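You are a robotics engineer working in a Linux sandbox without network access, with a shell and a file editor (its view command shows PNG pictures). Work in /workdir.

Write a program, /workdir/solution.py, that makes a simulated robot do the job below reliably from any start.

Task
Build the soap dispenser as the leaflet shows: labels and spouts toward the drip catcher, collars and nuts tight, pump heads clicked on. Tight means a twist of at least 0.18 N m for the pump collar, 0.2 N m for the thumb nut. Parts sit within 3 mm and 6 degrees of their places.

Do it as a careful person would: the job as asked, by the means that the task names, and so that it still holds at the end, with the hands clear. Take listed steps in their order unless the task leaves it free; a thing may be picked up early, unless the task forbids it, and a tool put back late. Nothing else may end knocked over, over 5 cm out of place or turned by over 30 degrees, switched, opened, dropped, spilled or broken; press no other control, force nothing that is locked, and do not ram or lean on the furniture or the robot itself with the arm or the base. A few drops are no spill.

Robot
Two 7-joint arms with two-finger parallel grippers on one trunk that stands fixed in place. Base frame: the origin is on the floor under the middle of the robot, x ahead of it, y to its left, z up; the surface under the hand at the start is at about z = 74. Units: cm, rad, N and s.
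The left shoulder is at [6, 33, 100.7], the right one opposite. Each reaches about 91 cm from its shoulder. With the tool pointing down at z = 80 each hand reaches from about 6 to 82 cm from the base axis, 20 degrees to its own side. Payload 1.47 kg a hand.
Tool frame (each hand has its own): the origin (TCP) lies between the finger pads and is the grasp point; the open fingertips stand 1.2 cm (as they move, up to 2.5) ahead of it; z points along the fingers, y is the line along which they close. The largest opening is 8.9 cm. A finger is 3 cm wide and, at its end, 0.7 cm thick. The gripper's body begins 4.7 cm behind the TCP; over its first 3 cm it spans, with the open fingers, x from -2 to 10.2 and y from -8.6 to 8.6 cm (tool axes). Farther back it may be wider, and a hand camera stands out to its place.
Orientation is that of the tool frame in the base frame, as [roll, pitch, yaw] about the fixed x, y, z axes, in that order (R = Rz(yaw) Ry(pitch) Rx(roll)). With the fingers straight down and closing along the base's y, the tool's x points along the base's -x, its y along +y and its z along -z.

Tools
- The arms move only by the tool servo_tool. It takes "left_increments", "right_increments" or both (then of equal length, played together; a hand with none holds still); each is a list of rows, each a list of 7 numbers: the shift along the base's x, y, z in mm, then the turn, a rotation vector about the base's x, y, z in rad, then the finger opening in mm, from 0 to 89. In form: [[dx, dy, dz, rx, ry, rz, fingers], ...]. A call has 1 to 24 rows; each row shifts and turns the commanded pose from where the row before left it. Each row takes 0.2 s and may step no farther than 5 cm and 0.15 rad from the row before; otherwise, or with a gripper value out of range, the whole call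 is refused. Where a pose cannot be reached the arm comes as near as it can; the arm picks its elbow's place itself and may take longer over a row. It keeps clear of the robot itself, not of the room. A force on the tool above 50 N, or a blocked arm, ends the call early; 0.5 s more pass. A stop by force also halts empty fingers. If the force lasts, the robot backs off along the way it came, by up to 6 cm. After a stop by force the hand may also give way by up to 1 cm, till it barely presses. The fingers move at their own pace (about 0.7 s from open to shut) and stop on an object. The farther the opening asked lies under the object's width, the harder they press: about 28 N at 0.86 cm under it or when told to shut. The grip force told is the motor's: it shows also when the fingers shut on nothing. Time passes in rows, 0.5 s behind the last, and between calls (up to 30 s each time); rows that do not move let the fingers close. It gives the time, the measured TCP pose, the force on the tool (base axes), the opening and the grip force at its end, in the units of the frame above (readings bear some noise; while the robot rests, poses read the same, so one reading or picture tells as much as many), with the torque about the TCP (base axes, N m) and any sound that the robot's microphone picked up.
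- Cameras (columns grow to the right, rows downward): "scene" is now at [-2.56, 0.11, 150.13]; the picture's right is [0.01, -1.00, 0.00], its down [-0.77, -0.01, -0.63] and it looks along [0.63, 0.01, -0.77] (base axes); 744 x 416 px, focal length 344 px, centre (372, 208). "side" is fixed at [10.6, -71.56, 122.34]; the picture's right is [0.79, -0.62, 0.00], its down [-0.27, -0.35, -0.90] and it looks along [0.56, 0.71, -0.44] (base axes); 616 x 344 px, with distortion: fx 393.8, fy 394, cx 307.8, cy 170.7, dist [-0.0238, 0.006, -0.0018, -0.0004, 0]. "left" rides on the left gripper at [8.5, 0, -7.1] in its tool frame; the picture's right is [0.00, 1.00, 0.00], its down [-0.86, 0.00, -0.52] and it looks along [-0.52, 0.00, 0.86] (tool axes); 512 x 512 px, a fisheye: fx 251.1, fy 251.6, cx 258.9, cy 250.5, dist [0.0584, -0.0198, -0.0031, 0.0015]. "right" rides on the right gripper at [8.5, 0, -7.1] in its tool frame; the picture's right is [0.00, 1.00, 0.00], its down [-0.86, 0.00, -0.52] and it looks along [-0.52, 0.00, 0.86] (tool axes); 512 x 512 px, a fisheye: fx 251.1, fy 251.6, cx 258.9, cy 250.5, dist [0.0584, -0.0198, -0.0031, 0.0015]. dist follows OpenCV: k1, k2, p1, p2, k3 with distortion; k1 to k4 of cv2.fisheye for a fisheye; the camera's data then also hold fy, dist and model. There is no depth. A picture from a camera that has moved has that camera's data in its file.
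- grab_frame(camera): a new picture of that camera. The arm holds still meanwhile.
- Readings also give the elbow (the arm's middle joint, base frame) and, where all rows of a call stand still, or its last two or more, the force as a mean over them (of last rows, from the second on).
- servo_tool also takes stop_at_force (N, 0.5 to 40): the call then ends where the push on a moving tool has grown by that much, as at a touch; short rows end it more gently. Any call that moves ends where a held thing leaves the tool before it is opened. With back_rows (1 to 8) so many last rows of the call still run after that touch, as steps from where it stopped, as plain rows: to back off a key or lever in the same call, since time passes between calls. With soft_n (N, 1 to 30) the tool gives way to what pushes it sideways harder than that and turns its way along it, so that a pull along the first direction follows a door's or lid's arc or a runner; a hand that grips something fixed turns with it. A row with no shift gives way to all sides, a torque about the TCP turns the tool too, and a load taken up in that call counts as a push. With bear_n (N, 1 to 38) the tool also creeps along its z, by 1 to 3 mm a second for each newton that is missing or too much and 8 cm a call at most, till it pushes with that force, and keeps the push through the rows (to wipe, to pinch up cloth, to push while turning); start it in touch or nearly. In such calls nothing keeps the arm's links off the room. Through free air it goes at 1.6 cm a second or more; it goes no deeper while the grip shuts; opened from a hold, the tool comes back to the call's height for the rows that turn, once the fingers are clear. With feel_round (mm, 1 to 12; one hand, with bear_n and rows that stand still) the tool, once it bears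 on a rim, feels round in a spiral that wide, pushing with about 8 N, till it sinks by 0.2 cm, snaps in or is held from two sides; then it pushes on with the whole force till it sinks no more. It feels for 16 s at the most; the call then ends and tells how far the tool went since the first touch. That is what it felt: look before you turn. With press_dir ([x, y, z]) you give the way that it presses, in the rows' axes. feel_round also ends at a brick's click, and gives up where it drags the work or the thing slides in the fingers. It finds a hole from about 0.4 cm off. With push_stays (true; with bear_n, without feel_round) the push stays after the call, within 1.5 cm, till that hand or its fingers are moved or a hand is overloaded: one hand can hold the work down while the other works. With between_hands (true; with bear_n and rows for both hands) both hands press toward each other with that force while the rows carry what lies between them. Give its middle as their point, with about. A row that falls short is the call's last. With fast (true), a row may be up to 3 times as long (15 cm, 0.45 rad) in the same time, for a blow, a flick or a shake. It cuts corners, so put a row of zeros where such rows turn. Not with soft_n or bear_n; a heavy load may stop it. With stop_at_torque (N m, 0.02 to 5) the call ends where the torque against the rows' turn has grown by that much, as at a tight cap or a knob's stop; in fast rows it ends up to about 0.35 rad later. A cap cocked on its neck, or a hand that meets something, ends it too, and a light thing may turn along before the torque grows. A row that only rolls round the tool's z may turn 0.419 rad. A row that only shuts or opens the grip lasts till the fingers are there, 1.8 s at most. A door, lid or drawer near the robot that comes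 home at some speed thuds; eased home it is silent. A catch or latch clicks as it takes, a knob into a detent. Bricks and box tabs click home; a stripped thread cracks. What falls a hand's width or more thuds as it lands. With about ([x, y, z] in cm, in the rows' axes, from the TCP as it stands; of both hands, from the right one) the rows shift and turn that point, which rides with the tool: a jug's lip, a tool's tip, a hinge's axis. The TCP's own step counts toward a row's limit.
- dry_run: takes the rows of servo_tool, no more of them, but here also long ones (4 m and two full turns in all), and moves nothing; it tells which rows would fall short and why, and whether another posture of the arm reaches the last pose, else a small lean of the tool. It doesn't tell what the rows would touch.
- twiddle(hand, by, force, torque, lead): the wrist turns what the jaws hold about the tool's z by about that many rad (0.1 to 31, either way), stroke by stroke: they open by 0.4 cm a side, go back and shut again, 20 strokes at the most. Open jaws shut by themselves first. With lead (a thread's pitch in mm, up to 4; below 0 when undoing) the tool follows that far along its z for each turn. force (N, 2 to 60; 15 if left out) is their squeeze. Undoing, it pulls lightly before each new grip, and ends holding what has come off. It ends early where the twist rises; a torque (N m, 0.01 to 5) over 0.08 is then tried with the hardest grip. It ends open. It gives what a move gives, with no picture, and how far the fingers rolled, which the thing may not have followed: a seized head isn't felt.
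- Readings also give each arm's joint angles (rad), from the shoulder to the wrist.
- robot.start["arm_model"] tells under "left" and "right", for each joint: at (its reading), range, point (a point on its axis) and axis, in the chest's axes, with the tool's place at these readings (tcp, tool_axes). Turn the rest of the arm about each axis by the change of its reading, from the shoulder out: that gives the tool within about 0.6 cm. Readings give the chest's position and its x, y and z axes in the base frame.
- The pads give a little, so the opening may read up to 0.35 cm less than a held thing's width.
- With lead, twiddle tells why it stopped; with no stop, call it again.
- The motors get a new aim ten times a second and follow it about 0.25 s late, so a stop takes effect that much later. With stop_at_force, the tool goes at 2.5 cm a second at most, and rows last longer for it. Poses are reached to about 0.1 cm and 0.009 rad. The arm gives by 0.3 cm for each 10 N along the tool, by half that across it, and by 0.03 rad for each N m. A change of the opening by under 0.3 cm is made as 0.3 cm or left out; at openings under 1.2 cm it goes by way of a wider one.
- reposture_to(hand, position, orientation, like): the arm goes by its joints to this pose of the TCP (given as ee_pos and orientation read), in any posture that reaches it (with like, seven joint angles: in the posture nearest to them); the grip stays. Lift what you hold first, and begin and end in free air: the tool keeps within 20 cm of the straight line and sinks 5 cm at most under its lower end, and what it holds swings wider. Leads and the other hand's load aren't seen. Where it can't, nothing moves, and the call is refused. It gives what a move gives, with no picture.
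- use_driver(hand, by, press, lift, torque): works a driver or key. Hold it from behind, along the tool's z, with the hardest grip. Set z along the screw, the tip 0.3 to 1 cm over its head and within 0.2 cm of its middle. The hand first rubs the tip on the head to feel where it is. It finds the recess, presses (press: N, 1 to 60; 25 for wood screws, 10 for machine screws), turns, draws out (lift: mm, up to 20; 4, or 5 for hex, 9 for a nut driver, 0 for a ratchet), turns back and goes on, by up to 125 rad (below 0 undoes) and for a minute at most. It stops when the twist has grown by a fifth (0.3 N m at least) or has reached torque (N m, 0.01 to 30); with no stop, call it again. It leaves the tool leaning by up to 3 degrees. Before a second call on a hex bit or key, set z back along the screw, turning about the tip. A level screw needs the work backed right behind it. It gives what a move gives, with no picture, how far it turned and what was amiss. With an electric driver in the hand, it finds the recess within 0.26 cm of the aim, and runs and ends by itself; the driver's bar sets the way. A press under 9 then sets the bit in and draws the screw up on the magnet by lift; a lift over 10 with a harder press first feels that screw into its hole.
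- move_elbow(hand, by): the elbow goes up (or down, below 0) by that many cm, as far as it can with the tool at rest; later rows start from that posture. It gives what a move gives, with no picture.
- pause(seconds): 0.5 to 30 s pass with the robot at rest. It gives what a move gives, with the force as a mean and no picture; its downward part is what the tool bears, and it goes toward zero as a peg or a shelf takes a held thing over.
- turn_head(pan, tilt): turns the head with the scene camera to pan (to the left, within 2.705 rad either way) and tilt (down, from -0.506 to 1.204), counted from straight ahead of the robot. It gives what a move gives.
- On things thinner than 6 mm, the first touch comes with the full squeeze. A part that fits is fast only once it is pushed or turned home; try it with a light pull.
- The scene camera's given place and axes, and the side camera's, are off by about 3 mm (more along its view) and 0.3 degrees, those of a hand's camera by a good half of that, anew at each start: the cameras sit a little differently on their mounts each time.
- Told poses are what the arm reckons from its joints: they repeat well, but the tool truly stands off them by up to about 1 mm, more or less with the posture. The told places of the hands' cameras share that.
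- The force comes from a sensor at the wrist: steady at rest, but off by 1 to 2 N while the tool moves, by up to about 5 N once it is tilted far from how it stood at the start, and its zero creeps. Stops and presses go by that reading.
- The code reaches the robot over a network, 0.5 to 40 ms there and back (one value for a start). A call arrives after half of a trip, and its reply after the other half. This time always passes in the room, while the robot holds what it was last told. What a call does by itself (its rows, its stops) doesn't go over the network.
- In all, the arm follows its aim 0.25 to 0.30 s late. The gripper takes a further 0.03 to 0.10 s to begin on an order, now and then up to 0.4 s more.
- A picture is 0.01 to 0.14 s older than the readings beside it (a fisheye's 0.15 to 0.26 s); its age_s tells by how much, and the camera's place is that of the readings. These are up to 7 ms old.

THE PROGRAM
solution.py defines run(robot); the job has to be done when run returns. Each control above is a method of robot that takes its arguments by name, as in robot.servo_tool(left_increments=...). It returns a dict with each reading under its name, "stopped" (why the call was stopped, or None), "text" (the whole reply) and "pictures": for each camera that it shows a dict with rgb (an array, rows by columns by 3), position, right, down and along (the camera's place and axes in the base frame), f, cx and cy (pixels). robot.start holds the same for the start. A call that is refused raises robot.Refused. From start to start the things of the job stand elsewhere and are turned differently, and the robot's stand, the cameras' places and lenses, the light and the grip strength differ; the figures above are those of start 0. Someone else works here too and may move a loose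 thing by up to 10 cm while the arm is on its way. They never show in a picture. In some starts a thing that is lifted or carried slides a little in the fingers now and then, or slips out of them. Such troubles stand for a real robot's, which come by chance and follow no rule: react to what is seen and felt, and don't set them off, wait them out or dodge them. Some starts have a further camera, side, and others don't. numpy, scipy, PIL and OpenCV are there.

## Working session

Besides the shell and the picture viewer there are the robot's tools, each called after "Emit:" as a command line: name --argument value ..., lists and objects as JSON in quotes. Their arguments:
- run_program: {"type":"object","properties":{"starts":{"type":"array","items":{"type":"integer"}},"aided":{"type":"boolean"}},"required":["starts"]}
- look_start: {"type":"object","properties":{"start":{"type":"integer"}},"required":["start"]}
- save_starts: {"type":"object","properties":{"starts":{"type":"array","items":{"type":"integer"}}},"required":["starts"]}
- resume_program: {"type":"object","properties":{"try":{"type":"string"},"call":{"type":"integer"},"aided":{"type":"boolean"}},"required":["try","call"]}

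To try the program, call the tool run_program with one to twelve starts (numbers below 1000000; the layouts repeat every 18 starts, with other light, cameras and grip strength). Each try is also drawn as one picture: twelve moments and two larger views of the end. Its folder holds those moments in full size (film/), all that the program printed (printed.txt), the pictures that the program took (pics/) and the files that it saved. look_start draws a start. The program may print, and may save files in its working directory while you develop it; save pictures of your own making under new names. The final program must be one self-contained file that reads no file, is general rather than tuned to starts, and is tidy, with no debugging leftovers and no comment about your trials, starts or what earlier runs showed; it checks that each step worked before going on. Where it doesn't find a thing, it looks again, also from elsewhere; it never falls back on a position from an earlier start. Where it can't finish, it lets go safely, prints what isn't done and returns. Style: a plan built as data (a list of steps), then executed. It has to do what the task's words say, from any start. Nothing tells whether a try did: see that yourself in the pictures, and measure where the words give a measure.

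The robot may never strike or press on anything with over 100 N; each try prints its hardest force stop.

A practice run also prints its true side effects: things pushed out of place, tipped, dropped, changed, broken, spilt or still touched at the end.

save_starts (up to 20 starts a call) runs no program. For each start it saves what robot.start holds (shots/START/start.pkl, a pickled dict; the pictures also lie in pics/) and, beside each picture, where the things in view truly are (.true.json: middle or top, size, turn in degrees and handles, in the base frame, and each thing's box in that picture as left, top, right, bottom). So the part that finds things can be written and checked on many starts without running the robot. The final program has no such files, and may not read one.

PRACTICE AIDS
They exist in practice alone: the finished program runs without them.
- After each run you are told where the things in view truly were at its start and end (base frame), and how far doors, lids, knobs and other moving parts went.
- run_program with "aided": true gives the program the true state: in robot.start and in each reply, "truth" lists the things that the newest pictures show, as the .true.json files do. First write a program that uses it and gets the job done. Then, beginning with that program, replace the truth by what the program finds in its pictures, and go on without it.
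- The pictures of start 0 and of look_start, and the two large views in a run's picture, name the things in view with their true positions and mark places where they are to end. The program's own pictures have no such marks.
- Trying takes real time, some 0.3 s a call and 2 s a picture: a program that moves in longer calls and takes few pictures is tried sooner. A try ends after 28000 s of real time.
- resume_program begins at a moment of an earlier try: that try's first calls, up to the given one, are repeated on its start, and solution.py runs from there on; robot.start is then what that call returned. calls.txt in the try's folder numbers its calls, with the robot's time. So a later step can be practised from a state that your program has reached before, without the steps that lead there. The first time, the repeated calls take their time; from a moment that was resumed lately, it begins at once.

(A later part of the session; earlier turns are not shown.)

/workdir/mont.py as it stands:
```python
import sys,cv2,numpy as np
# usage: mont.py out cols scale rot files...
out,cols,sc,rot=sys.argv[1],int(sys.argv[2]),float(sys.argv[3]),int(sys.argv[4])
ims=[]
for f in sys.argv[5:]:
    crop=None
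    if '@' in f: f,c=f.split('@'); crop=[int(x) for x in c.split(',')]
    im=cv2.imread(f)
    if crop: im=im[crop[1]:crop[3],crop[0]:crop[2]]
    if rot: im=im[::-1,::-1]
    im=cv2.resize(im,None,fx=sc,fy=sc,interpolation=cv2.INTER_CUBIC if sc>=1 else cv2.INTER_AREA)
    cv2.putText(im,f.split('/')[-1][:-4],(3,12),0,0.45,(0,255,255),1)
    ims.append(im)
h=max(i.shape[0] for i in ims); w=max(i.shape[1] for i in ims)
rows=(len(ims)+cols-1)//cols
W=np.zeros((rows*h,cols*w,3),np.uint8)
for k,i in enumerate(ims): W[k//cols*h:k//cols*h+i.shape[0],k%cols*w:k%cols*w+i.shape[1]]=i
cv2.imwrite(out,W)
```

View /workdir/v/a.png

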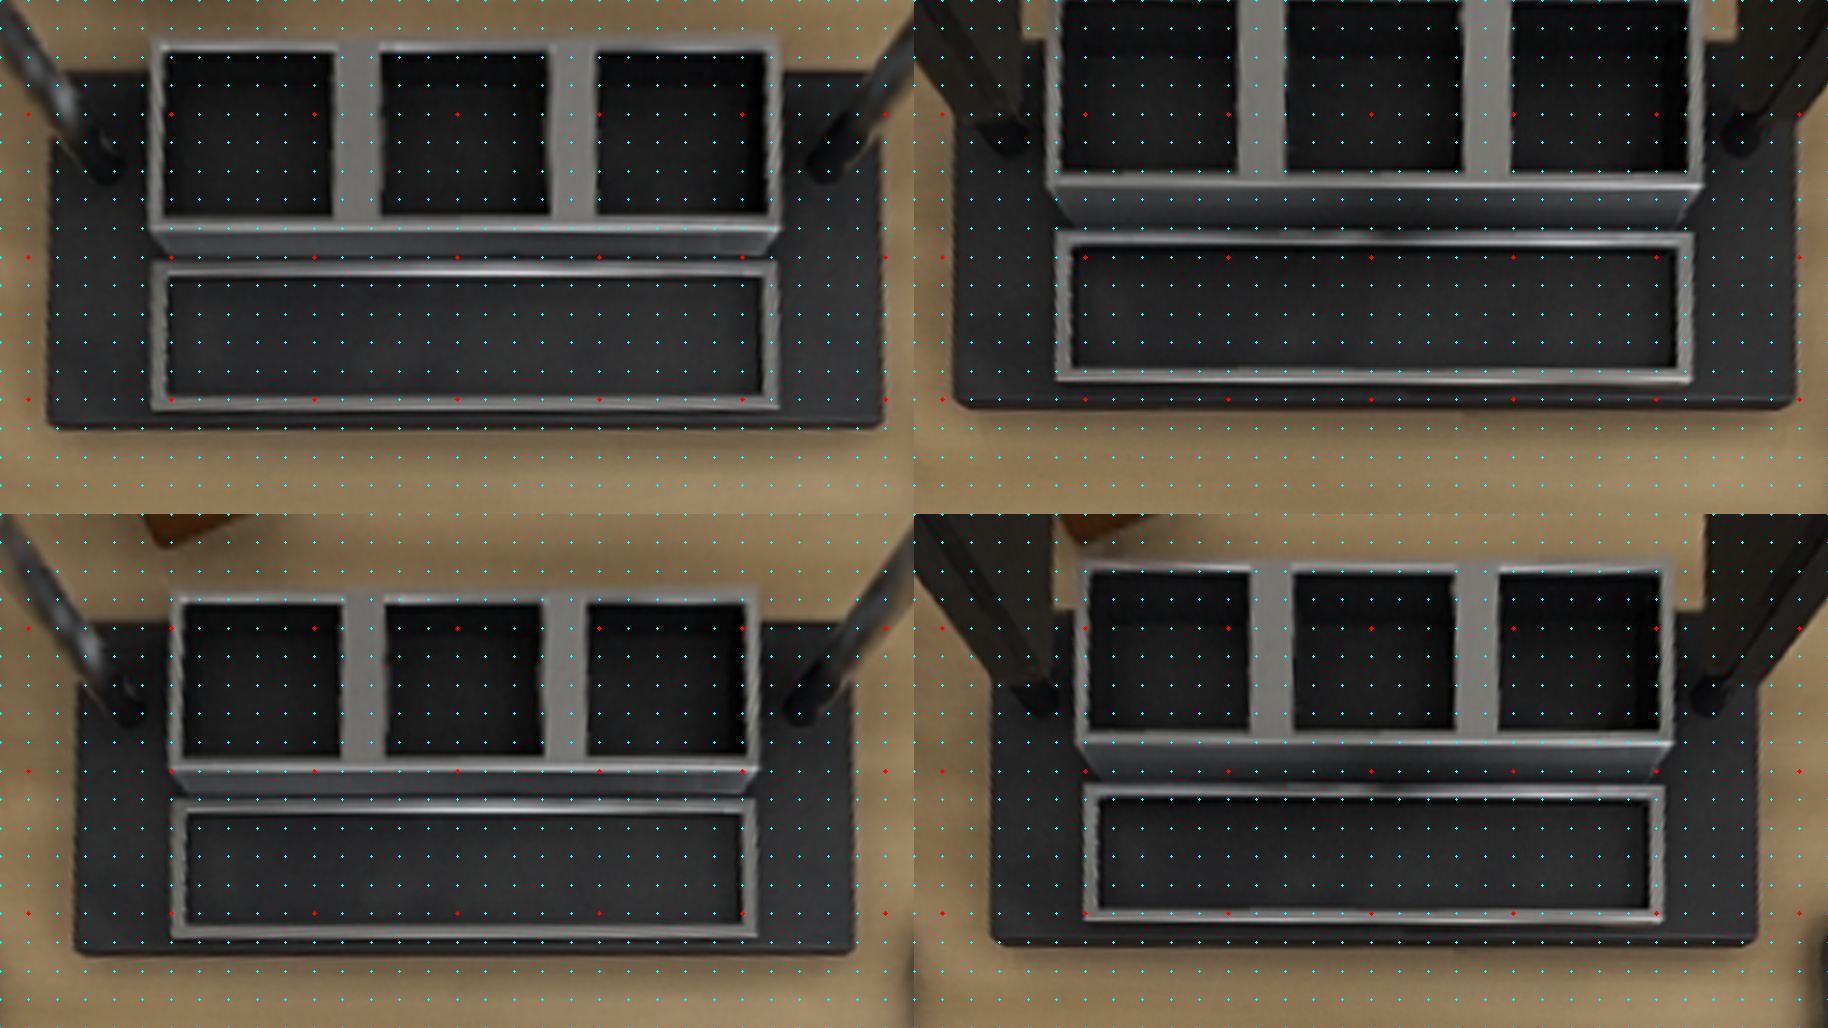

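```bash
cd /workdir; cat > lib0.py <<'E'
import numpy as np, cv2, math, pickle
from scipy.spatial.transform import Rotation as Rot
np.set_printoptions(precision=3,suppress=True)
def rpy(o): return Rot.from_euler('xyz', o).as_matrix()
def to_rpy(R): return Rot.from_matrix(R).as_euler('xyz')
def Rz(a): return Rot.from_rotvec([0,0,a]).as_matrix()
def Ry(a): return Rot.from_rotvec([0,a,0]).as_matrix()
def Rx(a): return Rot.from_rotvec([a,0,0]).as_matrix()
DOWN=np.diag([1.,-1,-1])
D=math.radians
def down(yaw=0,tilt=0):
    "camera side toward yaw (deg); fingers lean toward the camera side by tilt"
    return Rz(D(yaw))@Ry(-D(tilt))@DOWN

class Bot:
    def __init__(s,robot):
        s.r=robot; s.last=dict(robot.start); s.grip={h:min(89,s.last[h+'_grip_width']*10) for h in('left','right')}
    def up(s,rep,show=False,h=None):
        s.last.update(rep)
        if show or rep.get('stopped'): s.say(rep,h)
        return rep
    def say(s,rep,h):
        o='left' if h=='right' else 'right'
        print(' | '.join(l.replace(h+'_','') for l in rep['text'].split('\n') if not l.startswith((o,'chest','head',h+'_elbow'))))
    def pos(s,h): return np.array(s.last[h+'_ee_pos'],float)
    def R(s,h): return rpy(s.last[h+'_orientation'])
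    def rows(s,h,rows,show=False,**kw):
        rows=[[float(x) for x in r] for r in rows]
        s.grip[h]=rows[-1][6]
        while rows:
            rep=s.up(s.r.servo_tool(**{h+'_increments':rows[:24]},**kw),show,h); rows=rows[24:]
            if rep['stopped']: break
        return rep
    def move(s,h,p=None,R=None,g=None,step=4.0,turn=0.14,show=False,still=0,w=None,**kw):
        p0,R0=s.pos(h),s.R(h)
        p=p0 if p is None else np.array(p,float); R=R0 if R is None else R
        if g is not None: s.grip[h]=g
        d=p-p0
        if w is None: w=Rot.from_matrix(R@R0.T).as_rotvec()
        w=np.array(w,float)
        n=max(1,int(math.ceil(max(np.linalg.norm(d)/step,np.linalg.norm(w)/turn))))
        rows=[[*(d*10/n),*(w/n),s.grip[h]]]*n+[[0]*6+[s.grip[h]]]*still
        return s.rows(h,rows,show,**kw)
    def snap(s,cam,name):
        rep=s.r.grab_frame(camera=cam)
        p=rep['pictures'][cam]
        pickle.dump({'pic':p,'truth':rep.get('truth'),'state':{k:v for k,v in s.last.items() if k not in('pictures','truth')}},open(name+'.pkl','wb'))
        cv2.imwrite(name+'.png',p['rgb'][:,:,::-1])
        s.truth=rep.get('truth')
        return p
    def view(s,h,p,R,name):
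        s.move(h,p,R,still=3,show=True); return s.snap(h,name)
E
cat lib0.py > solution.py; cat >> solution.py <<'E'
def run(robot):
    b=Bot(robot)
    b.move('left',[40,35,106],down(150))
    h='right'
    b.view(h,[60,0,96],down(180),'r0')
    for i in range(3): b.rows(h,[[0]*6+[89]]*3,show=True)
    for i in range(4): b.rows(h,[[0.5,0,0,0,0,0,89]]+[[0]*6+[89]]*2,show=True)
    for i in range(4): b.rows(h,[[-0.5,0,0,0,0,0,89]]+[[0]*6+[89]]*2,show=True)
    b.view(h,[60,0,89],down(180),'r1')
    b.view(h,[62,-8,90],down(180,-10),'r2')
    b.view(h,[62,-5,92],down(120),'r3')
    b.view(h,[64,-5,90],down(90),'r4')
    b.view(h,[62,-2,90],down(30,20),'r5')
    b.view(h,[62,0,90],down(0,30),'r6')
    b.view(h,[66,0,88],down(0,30),'r7')
    b.view(h,[66,-8,90],down(0,10),'r8')
    b.view(h,[66,-10,89],down(-60,0),'r9')
    b.view(h,[64,-8,90],down(-90,0),'r10')
    b.move(h,[50,-28,95],down(0))
    b.view(h,[52,-28,80],down(0,20),'t0')
    b.view(h,[56,-34,80],down(0,0),'t1')
    b.view(h,[50,-28,80],down(70,0),'t2')
    b.view(h,[50,-28,80],down(-90,0),'t3')
    b.move(h,[60,-28,96],down(-30,20))
    b.view(h,[73,-33.7,92],down(-30,20),'k0')
    b.view(h,[70,-34,93],down(20,10),'k1')
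    b.move(h,[45,-35,100],down(0,0))
    h='left'
    b.view(h,[60,5,92],down(180),'l0')
    b.view(h,[64,8,90],down(110),'l1')
    b.view(h,[64,8,90],down(40),'l2')
    b.view(h,[64,2,90],down(-20,25),'l3')
    b.view(h,[64,5,90],down(-90,0),'l4')
    b.view(h,[59,32,90],down(0,25),'b0')
    b.view(h,[59,32,80],down(0,25),'b1')
    b.view(h,[56,36,78],down(0,-10),'b2')
    b.view(h,[56,34,80],down(90,0),'b3')
    b.view(h,[43.5,22.2,82],down(27,25),'c0')
    b.view(h,[43.5,22.2,79],down(27,0),'c1')
    b.view(h,[43.5,22.2,82],down(117,0),'c2')
    b.move(h,[60,22,92],down(90,0))
    b.view(h,[71.3,22.7,89],down(0,28),'o0')
    b.view(h,[69,22.7,88],down(-41,0),'o1')
    b.view(h,[71,22.7,88],down(49,0),'o2')
    b.move(h,[45,35,100],down(0,0),still=3)
    b.snap('scene','s0')
E
```

```text
(no output)
```

Emit:
run_program --starts '[0]' --aided true

```text
start 0: the program ran to its end; ended at 111 s after 82 calls; force stops 0; side effects: none; picture: runs/003_start0/film.png
truly, at the start (base frame, cm): shampoo bottle middle [80.2, 10.4, 79.5], turned 24.0 degrees; pump tube middle [76.1, -29.1, 81.3], turned 56.0 degrees; conditioner bottle middle [71.3, 22.7, 79.5], turned 49.0 degrees; pump tube middle [73.0, -33.7, 81.3], turned 56.0 degrees; body wash bottle middle [47.8, -1.3, 79.5], turned 4.0 degrees; pump tube middle [69.9, -38.2, 81.3], turned 56.0 degrees; lock bar middle [59.1, 32.4, 74.4], turned -90.0 degrees; drip catcher middle [43.5, 22.2, 74.8], turned -63.0 degrees; pump collar middle [58.3, -21.5, 75.2], turned 92.0 degrees; pump head middle [49.3, -21.9, 75.4], turned -88.0 degrees; pump collar middle [58.6, -27.9, 75.2], turned 92.0 degrees; pump head middle [49.6, -28.3, 75.4], turned -88.0 degrees; pump collar middle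 [58.8, -34.3, 75.2], turned 92.0 degrees; pump head middle [49.8, -34.7, 75.4], turned -88.0 degrees; thumb nut middle [58.0, -40.0, 75.1], turned 92.0 degrees; thumb nut middle [50.0, -40.4, 75.1], turned 92.0 degrees
truly, at the end (base frame, cm): shampoo bottle middle [80.2, 10.4, 79.5], turned 24.0 degrees; pump tube middle [76.1, -29.1, 81.3], turned 56.0 degrees; conditioner bottle middle [71.3, 22.7, 79.5], turned 49.0 degrees; pump tube middle [73.0, -33.7, 81.3], turned 56.0 degrees; body wash bottle middle [47.8, -1.3, 79.5], turned 4.0 degrees; pump tube middle [69.9, -38.2, 81.3], turned 56.0 degrees; lock bar middle [59.1, 32.4, 74.4], turned -90.0 degrees; drip catcher middle [43.5, 22.2, 74.8], turned -63.0 degrees; pump collar middle [58.3, -21.5, 75.2], turned 92.0 degrees; pump head middle [49.3, -21.9, 75.4], turned -88.0 degrees; pump collar middle [58.6, -27.9, 75.2], turned 92.0 degrees; pump head middle [49.6, -28.3, 75.4], turned -88.0 degrees; pump collar middle [58.8, -34.3, 75.2], turned 92.0 degrees; pump head middle [49.8, -34.7, 75.4], turned -88.0 degrees; thumb nut middle [58.0, -40.0, 75.1], turned 92.0 degrees; thumb nut middle [50.0, -40.4, 75.1], turned 92.0 degrees
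 | left joints allow a turn about the tool's z of: [3.665, -2.269]
clock: 87.8 | ee_pos: [56.04, 34.0, 80.04] | orientation: [-3.135, 0.007, 1.574] | ft_force: [-0.1, 0.0, -0.1] | mean force: [-0.07, -0.16, -0.01] | torque: [-0.01, -0.03, 0.0] | grip_width: 8.87 | grip_force: 0.0 | joint angles: [1.941, -1.576, -1.466, 1.993, -1.524, 1.667, 2.368] | left joints allow a turn about the tool's z of: [5.411, -0.698]
clock: 90.8 | ee_pos: [43.5, 22.19, 82.03] | orientation: [-3.14, -0.436, 0.471] | ft_force: [-1.1, -0.6, -0.6] | mean force: [-0.95, -0.45, -0.49] | torque: [0.06, -0.19, 0.01] | grip_width: 8.87 | grip_force: 0.0 | joint angles: [1.946, -1.422, -1.415, 2.641, -1.773, 1.667, 1.913] | left joints allow a turn about the tool's z of: [4.887, -1.222]
clock: 92.8 | ee_pos: [43.49, 22.2, 79.02] | orientation: [3.136, -0.003, 0.473] | ft_force: [-0.3, 0.1, 0.1] | mean force: [-0.26, 0.2, 0.11] | torque: [-0.02, -0.06, 0.0] | grip_width: 8.87 | grip_force: 0.0 | joint angles: [1.932, -1.567, -1.484, 2.414, -1.508, 1.621, 1.679] | left joints allow a turn about the tool's z of: [4.712, -1.396]
clock: 96.5 | ee_pos: [43.51, 22.2, 81.99] | orientation: [-3.14, 0.004, 2.037] | ft_force: [-0.2, -0.1, 0.5] | mean force: [-0.14, -0.53, 0.14] | torque: [0.0, -0.04, -0.01] | grip_width: 8.87 | grip_force: 0.0 | joint angles: [1.866, -0.827, -1.553, 2.438, -1.021, 1.035, 3.051] | left joints allow a turn about the tool's z of: [6.283, -1.571]
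clock: 101.7 | ee_pos: [71.3, 22.68, 88.98] | orientation: [-3.14, -0.489, 0.0] | ft_force: [-0.5, -0.9, 0.5] | mean force: [-0.36, -0.89, 0.22] | torque: [0.08, -0.02, 0.08] | grip_width: 8.87 | grip_force: 0.1 | joint angles: [2.316, -1.051, -1.778, 1.751, -1.496, 0.993, 0.979] | left joints allow a turn about the tool's z of: [4.014, -2.094]
clock: 104.3 | ee_pos: [68.95, 22.69, 88.05] | orientation: [3.138, -0.001, -0.717] | ft_force: [0.0, 0.3, 0.4] | mean force: [-0.11, 0.41, 0.3] | torque: [-0.06, -0.01, 0.0] | grip_width: 8.87 | grip_force: 0.0 | joint angles: [2.571, -1.166, -1.759, 1.293, -1.126, 1.513, -0.045] | left joints allow a turn about the tool's z of: [2.967, -3.316]
clock: 107.9 | ee_pos: [71.02, 22.72, 88.03] | orientation: [-3.14, 0.007, 0.858] | ft_force: [-0.2, 0.2, 0.1] | mean force: [-0.28, 0.18, 0.12] | torque: [-0.03, -0.03, 0.0] | grip_width: 8.87 | grip_force: 0.1 | joint angles: [2.686, -1.101, -1.937, 1.157, -0.986, 1.463, 1.436] | left joints allow a turn about the tool's z of: [4.538, -1.745]
```

```bash
cd /workdir; sed -e 's/| ft_force.*| joint angles/| q/' -e 's/joints allow a turn about the tool.s z of//' runs/003_start0/printed.txt | cut -c1-330; cd runs/003_start0;  python3 ../../mont.py ../../v/a.png 4 0.95 0 r[0-9].png r10.png l?.png;  python3 ../../mont.py ../../v/b.png 4 0.95 0 t?.png k?.png b?.png c?.png o?.png
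```

```text
clock: 5.8 | ee_pos: [60.02, -0.03, 95.95] | orientation: [3.141, 0.002, 3.14] | q: [1.093, 0.756, -0.892, 1.227, 0.571, 1.408, -2.883] | right : [6.109, -0.175]
clock: 7.0 | ee_pos: [60.02, -0.05, 95.96] | orientation: [3.141, 0.0, 3.14] | q: [1.093, 0.756, -0.892, 1.227, 0.571, 1.408, -2.883] | right : [6.109, -0.175]
clock: 8.2 | ee_pos: [60.02, -0.05, 95.96] | orientation: [3.141, 0.0, 3.14] | q: [1.093, 0.756, -0.892, 1.227, 0.571, 1.408, -2.883] | right : [6.109, -0.175]
clock: 9.3 | ee_pos: [60.02, -0.05, 95.96] | orientation: [3.141, 0.0, 3.14] | q: [1.093, 0.756, -0.892, 1.227, 0.571, 1.408, -2.883] | right : [6.109, -0.175]
clock: 10.5 | ee_pos: [60.02, -0.05, 95.95] | orientation: [3.141, 0.0, 3.14] | q: [1.093, 0.756, -0.892, 1.227, 0.571, 1.408, -2.883] | right : [6.109, -0.175]
clock: 11.7 | ee_pos: [60.1, -0.06, 95.99] | orientation: [3.141, 0.0, 3.14] | q: [1.089, 0.759, -0.888, 1.222, 0.572, 1.41, -2.883] | right : [6.109, -0.175]
clock: 12.9 | ee_pos: [60.1, -0.06, 95.99] | orientation: [3.141, 0.0, 3.14] | q: [1.089, 0.759, -0.89, 1.222, 0.572, 1.41, -2.883] | right : [6.109, -0.175]
clock: 14.1 | ee_pos: [60.2, -0.05, 95.97] | orientation: [3.141, 0.0, 3.14] | q: [1.084, 0.763, -0.887, 1.215, 0.572, 1.412, -2.883] | right : [6.109, -0.175]
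clock: 15.2 | ee_pos: [60.1, -0.06, 95.98] | orientation: [3.141, 0.0, 3.14] | q: [1.089, 0.759, -0.888, 1.222, 0.571, 1.41, -2.883] | right : [6.109, -0.175]
clock: 16.4 | ee_pos: [60.1, -0.05, 95.98] | orientation: [3.141, 0.0, 3.14] | q: [1.089, 0.759, -0.888, 1.222, 0.571, 1.41, -2.883] | right : [6.109, -0.175]
clock: 17.6 | ee_pos: [59.99, -0.07, 95.97] | orientation: [3.141, 0.0, 3.14] | q: [1.093, 0.756, -0.89, 1.229, 0.571, 1.407, -2.883] | right : [6.109, -0.175]
clock: 18.7 | ee_pos: [59.99, -0.06, 95.97] | orientation: [3.141, 0.0, 3.14] | q: [1.093, 0.756, -0.89, 1.229, 0.571, 1.407, -2.883] | right : [6.109, -0.175]
clock: 20.3 | ee_pos: [60.01, -0.02, 89.04] | orientation: [3.141, 0.002, 3.14] | q: [1.124, 0.812, -0.873, 1.36, 0.625, 1.253, -2.923] | right : [6.109, -0.175]
clock: 22.1 | ee_pos: [61.94, -8.01, 89.98] | orientation: [3.138, 0.17, 3.141] | q: [1.134, 0.592, -0.848, 1.695, 0.469, 0.916, -2.997] | right : [6.283, -0.175]
clock: 24.9 | ee_pos: [62.03, -4.92, 92.01] | orientation: [-3.137, 0.005, 2.102] | q: [1.068, 0.789, -0.93, 1.335, 0.621, 1.325, -1.967] | right : [5.236, -1.222]
clock: 26.9 | ee_pos: [64.01, -5.02, 90.01] | orientation: [3.138, 0.0, 1.569] | q: [1.038, 0.895, -0.981, 1.264, 0.728, 1.34, -1.48] | right : [4.712, -1.745]
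clock: 29.8 | ee_pos: [62.0, -2.02, 90.03] | orientation: [-3.138, -0.354, 0.52] | q: [1.438, 0.81, -1.185, 1.745, 1.044, 0.874, -0.634] | right : [3.665, -3.665]
clock: 31.8 | ee_pos: [62.01, 0.06, 89.97] | orientation: [-3.14, -0.523, 0.004] | q: [1.637, 1.035, -1.328, 1.784, 1.073, 0.733, -0.003] | right : [3.142, -4.014]
clock: 33.4 | ee_pos: [66.0, -0.0, 87.98] | orientation: [-3.14, -0.525, -0.005] | q: [1.48, 1.087, -1.246, 1.641, 1.086, 0.726, 0.003] | right : [3.142, -4.189]
clock: 35.2 | ee_pos: [65.99, -8.02, 90.06] | orientation: [-3.141, -0.171, 0.001] | q: [1.21, 0.97, -1.227, 1.461, 0.932, 1.183, -0.075] | right : [3.142, -3.316]
clock: 38.0 | ee_pos: [65.99, -10.03, 88.98] | orientation: [3.14, -0.005, -1.049] | q: [1.059, 1.089, -1.281, 1.258, 1.018, 1.471, 0.948] | right : [2.094, -4.189]
clock: 40.0 | ee_pos: [64.01, -8.03, 89.94] | orientation: [-3.14, 0.002, -1.569] | q: [1.152, 1.093, -1.354, 1.316, 1.056, 1.501, 1.475] | right : [1.571, -4.887]
clock: 45.0 | ee_pos: [52.02, -28.02, 79.95] | orientation: [3.138, -0.347, 0.005] | q: [1.447, 0.557, -1.206, 2.44, 1.272, 0.403, -0.796] | right : [3.84, -4.189]
clock: 46.8 | ee_pos: [56.07, -34.01, 80.05] | orientation: [3.136, -0.002, 0.0] | q: [1.038, 0.759, -1.162, 2.054, 0.883, 0.949, -0.611] | right : [3.84, -2.793]
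clock: 49.8 | ee_pos: [50.0, -27.97, 79.98] | orientation: [3.14, -0.001, 1.22] | q: [1.227, 0.449, -1.112, 2.307, 0.628, 0.724, -1.559] | right : [4.887, -1.745]
clock: 55.0 | ee_pos: [49.99, -27.97, 79.97] | orientation: [-3.138, -0.002, -1.574] | q: [1.447, 0.92, -1.421, 2.253, 1.107, 1.072, 0.937] | right : [2.094, -4.538]
clock: 59.2 | ee_pos: [72.97, -33.71, 91.98] | orientation: [-3.138, -0.345, -0.528] | q: [0.878, 0.941, -1.223, 1.527, 0.874, 0.974, 0.089] | right : [2.967, -3.665]
clock: 61.8 | ee_pos: [70.0, -33.97, 93.0] | orientation: [3.14, -0.177, 0.351] | q: [0.689, 0.738, -1.023, 1.496, 0.777, 1.145, -0.805] | right : [4.014, -2.443]
clock: 67.8 | ee_pos: [60.04, 5.03, 91.97] | orientation: [3.141, -0.002, -3.142] | q: [2.864, -0.838, -2.0, 1.44, -0.763, 1.351, -2.241] | left : [0.873, -5.411]
clock: 70.2 | ee_pos: [62.89, 7.36, 90.33] | orientation: [3.138, 0.007, 2.201] | q: [2.819, -1.517, -1.241, 1.342, -1.599, 1.897, -3.06] | left hand out of reach, approached as far as the arm can: row 8 (row 8: joint 7 at its end (1 is at the shoulder); short by 0.8 cm and 0.14 rad) | left : [0.0, -6.109]
clock: 71.0 | ee_pos: [62.91, 7.31, 90.34] | orientation: [3.136, 0.007, 2.201] | q: [2.82, -1.515, -1.244, 1.339, -1.599, 1.895, -3.061] | left hand out of reach, approached as far as the arm can: row 1 (row 1: joint 7 at its end (1 is at the shoulder); short by 0.1 cm and 0.14 rad) | left : [0.0, -6.109]
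clock: 71.8 | ee_pos: [62.89, 7.29, 90.36] | orientation: [3.136, 0.007, 2.201] | q: [2.82, -1.515, -1.243, 1.34, -1.599, 1.895, -3.061] | left hand out of reach, approached as far as the arm can: row 1 (row 1: joint 7 at its end (1 is at the shoulder); short by 0.3 cm and 0.14 rad) | left : [0.0, -6.109]
clock: 76.6 | ee_pos: [63.94, 4.95, 90.05] | orientation: [-3.14, 0.002, -1.574] | q: [2.927, -1.508, -1.246, 1.208, -1.63, 1.899, -0.581] | left : [2.443, -3.665]
clock: 80.2 | ee_pos: [59.01, 31.95, 90.09] | orientation: [-3.138, -0.442, -0.002] | q: [1.854, -1.669, -1.265, 2.238, -1.815, 1.602, 0.89] | left : [3.84, -2.269]
clock: 82.0 | ee_pos: [59.02, 32.01, 79.94] | orientation: [3.138, -0.433, 0.002] | q: [1.789, -1.695, -1.534, 2.267, -1.983, 1.408, 0.92] | left : [4.014, -2.269]
clock: 84.2 | ee_pos: [55.98, 36.04, 78.01] | orientation: [3.138, 0.169, 0.0] | q: [2.019, -1.6, -1.487, 1.824, -1.464, 1.787, 0.717] | left : [3.665, -2.269]
clock: 87.8 | ee_pos: [56.04, 34.0, 80.04] | orientation: [-3.135, 0.007, 1.574] | q: [1.941, -1.576, -1.466, 1.993, -1.524, 1.667, 2.368] | left : [5.411, -0.698]
clock: 90.8 | ee_pos: [43.5, 22.19, 82.03] | orientation: [-3.14, -0.436, 0.471] | q: [1.946, -1.422, -1.415, 2.641, -1.773, 1.667, 1.913] | left : [4.887, -1.222]
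clock: 92.8 | ee_pos: [43.49, 22.2, 79.02] | orientation: [3.136, -0.003, 0.473] | q: [1.932, -1.567, -1.484, 2.414, -1.508, 1.621, 1.679] | left : [4.712, -1.396]
clock: 96.5 | ee_pos: [43.51, 22.2, 81.99] | orientation: [-3.14, 0.004, 2.037] | q: [1.866, -0.827, -1.553, 2.438, -1.021, 1.035, 3.051] | left : [6.283, -1.571]
clock: 101.7 | ee_pos: [71.3, 22.68, 88.98] | orientation: [-3.14, -0.489, 0.0] | q: [2.316, -1.051, -1.778, 1.751, -1.496, 0.993, 0.979] | left : [4.014, -2.094]
clock: 104.3 | ee_pos: [68.95, 22.69, 88.05] | orientation: [3.138, -0.001, -0.717] | q: [2.571, -1.166, -1.759, 1.293, -1.126, 1.513, -0.045] | left : [2.967, -3.316]
clock: 107.9 | ee_pos: [71.02, 22.72, 88.03] | orientation: [-3.14, 0.007, 0.858] | q: [2.686, -1.101, -1.937, 1.157, -0.986, 1.463, 1.436] | left : [4.538, -1.745]
```

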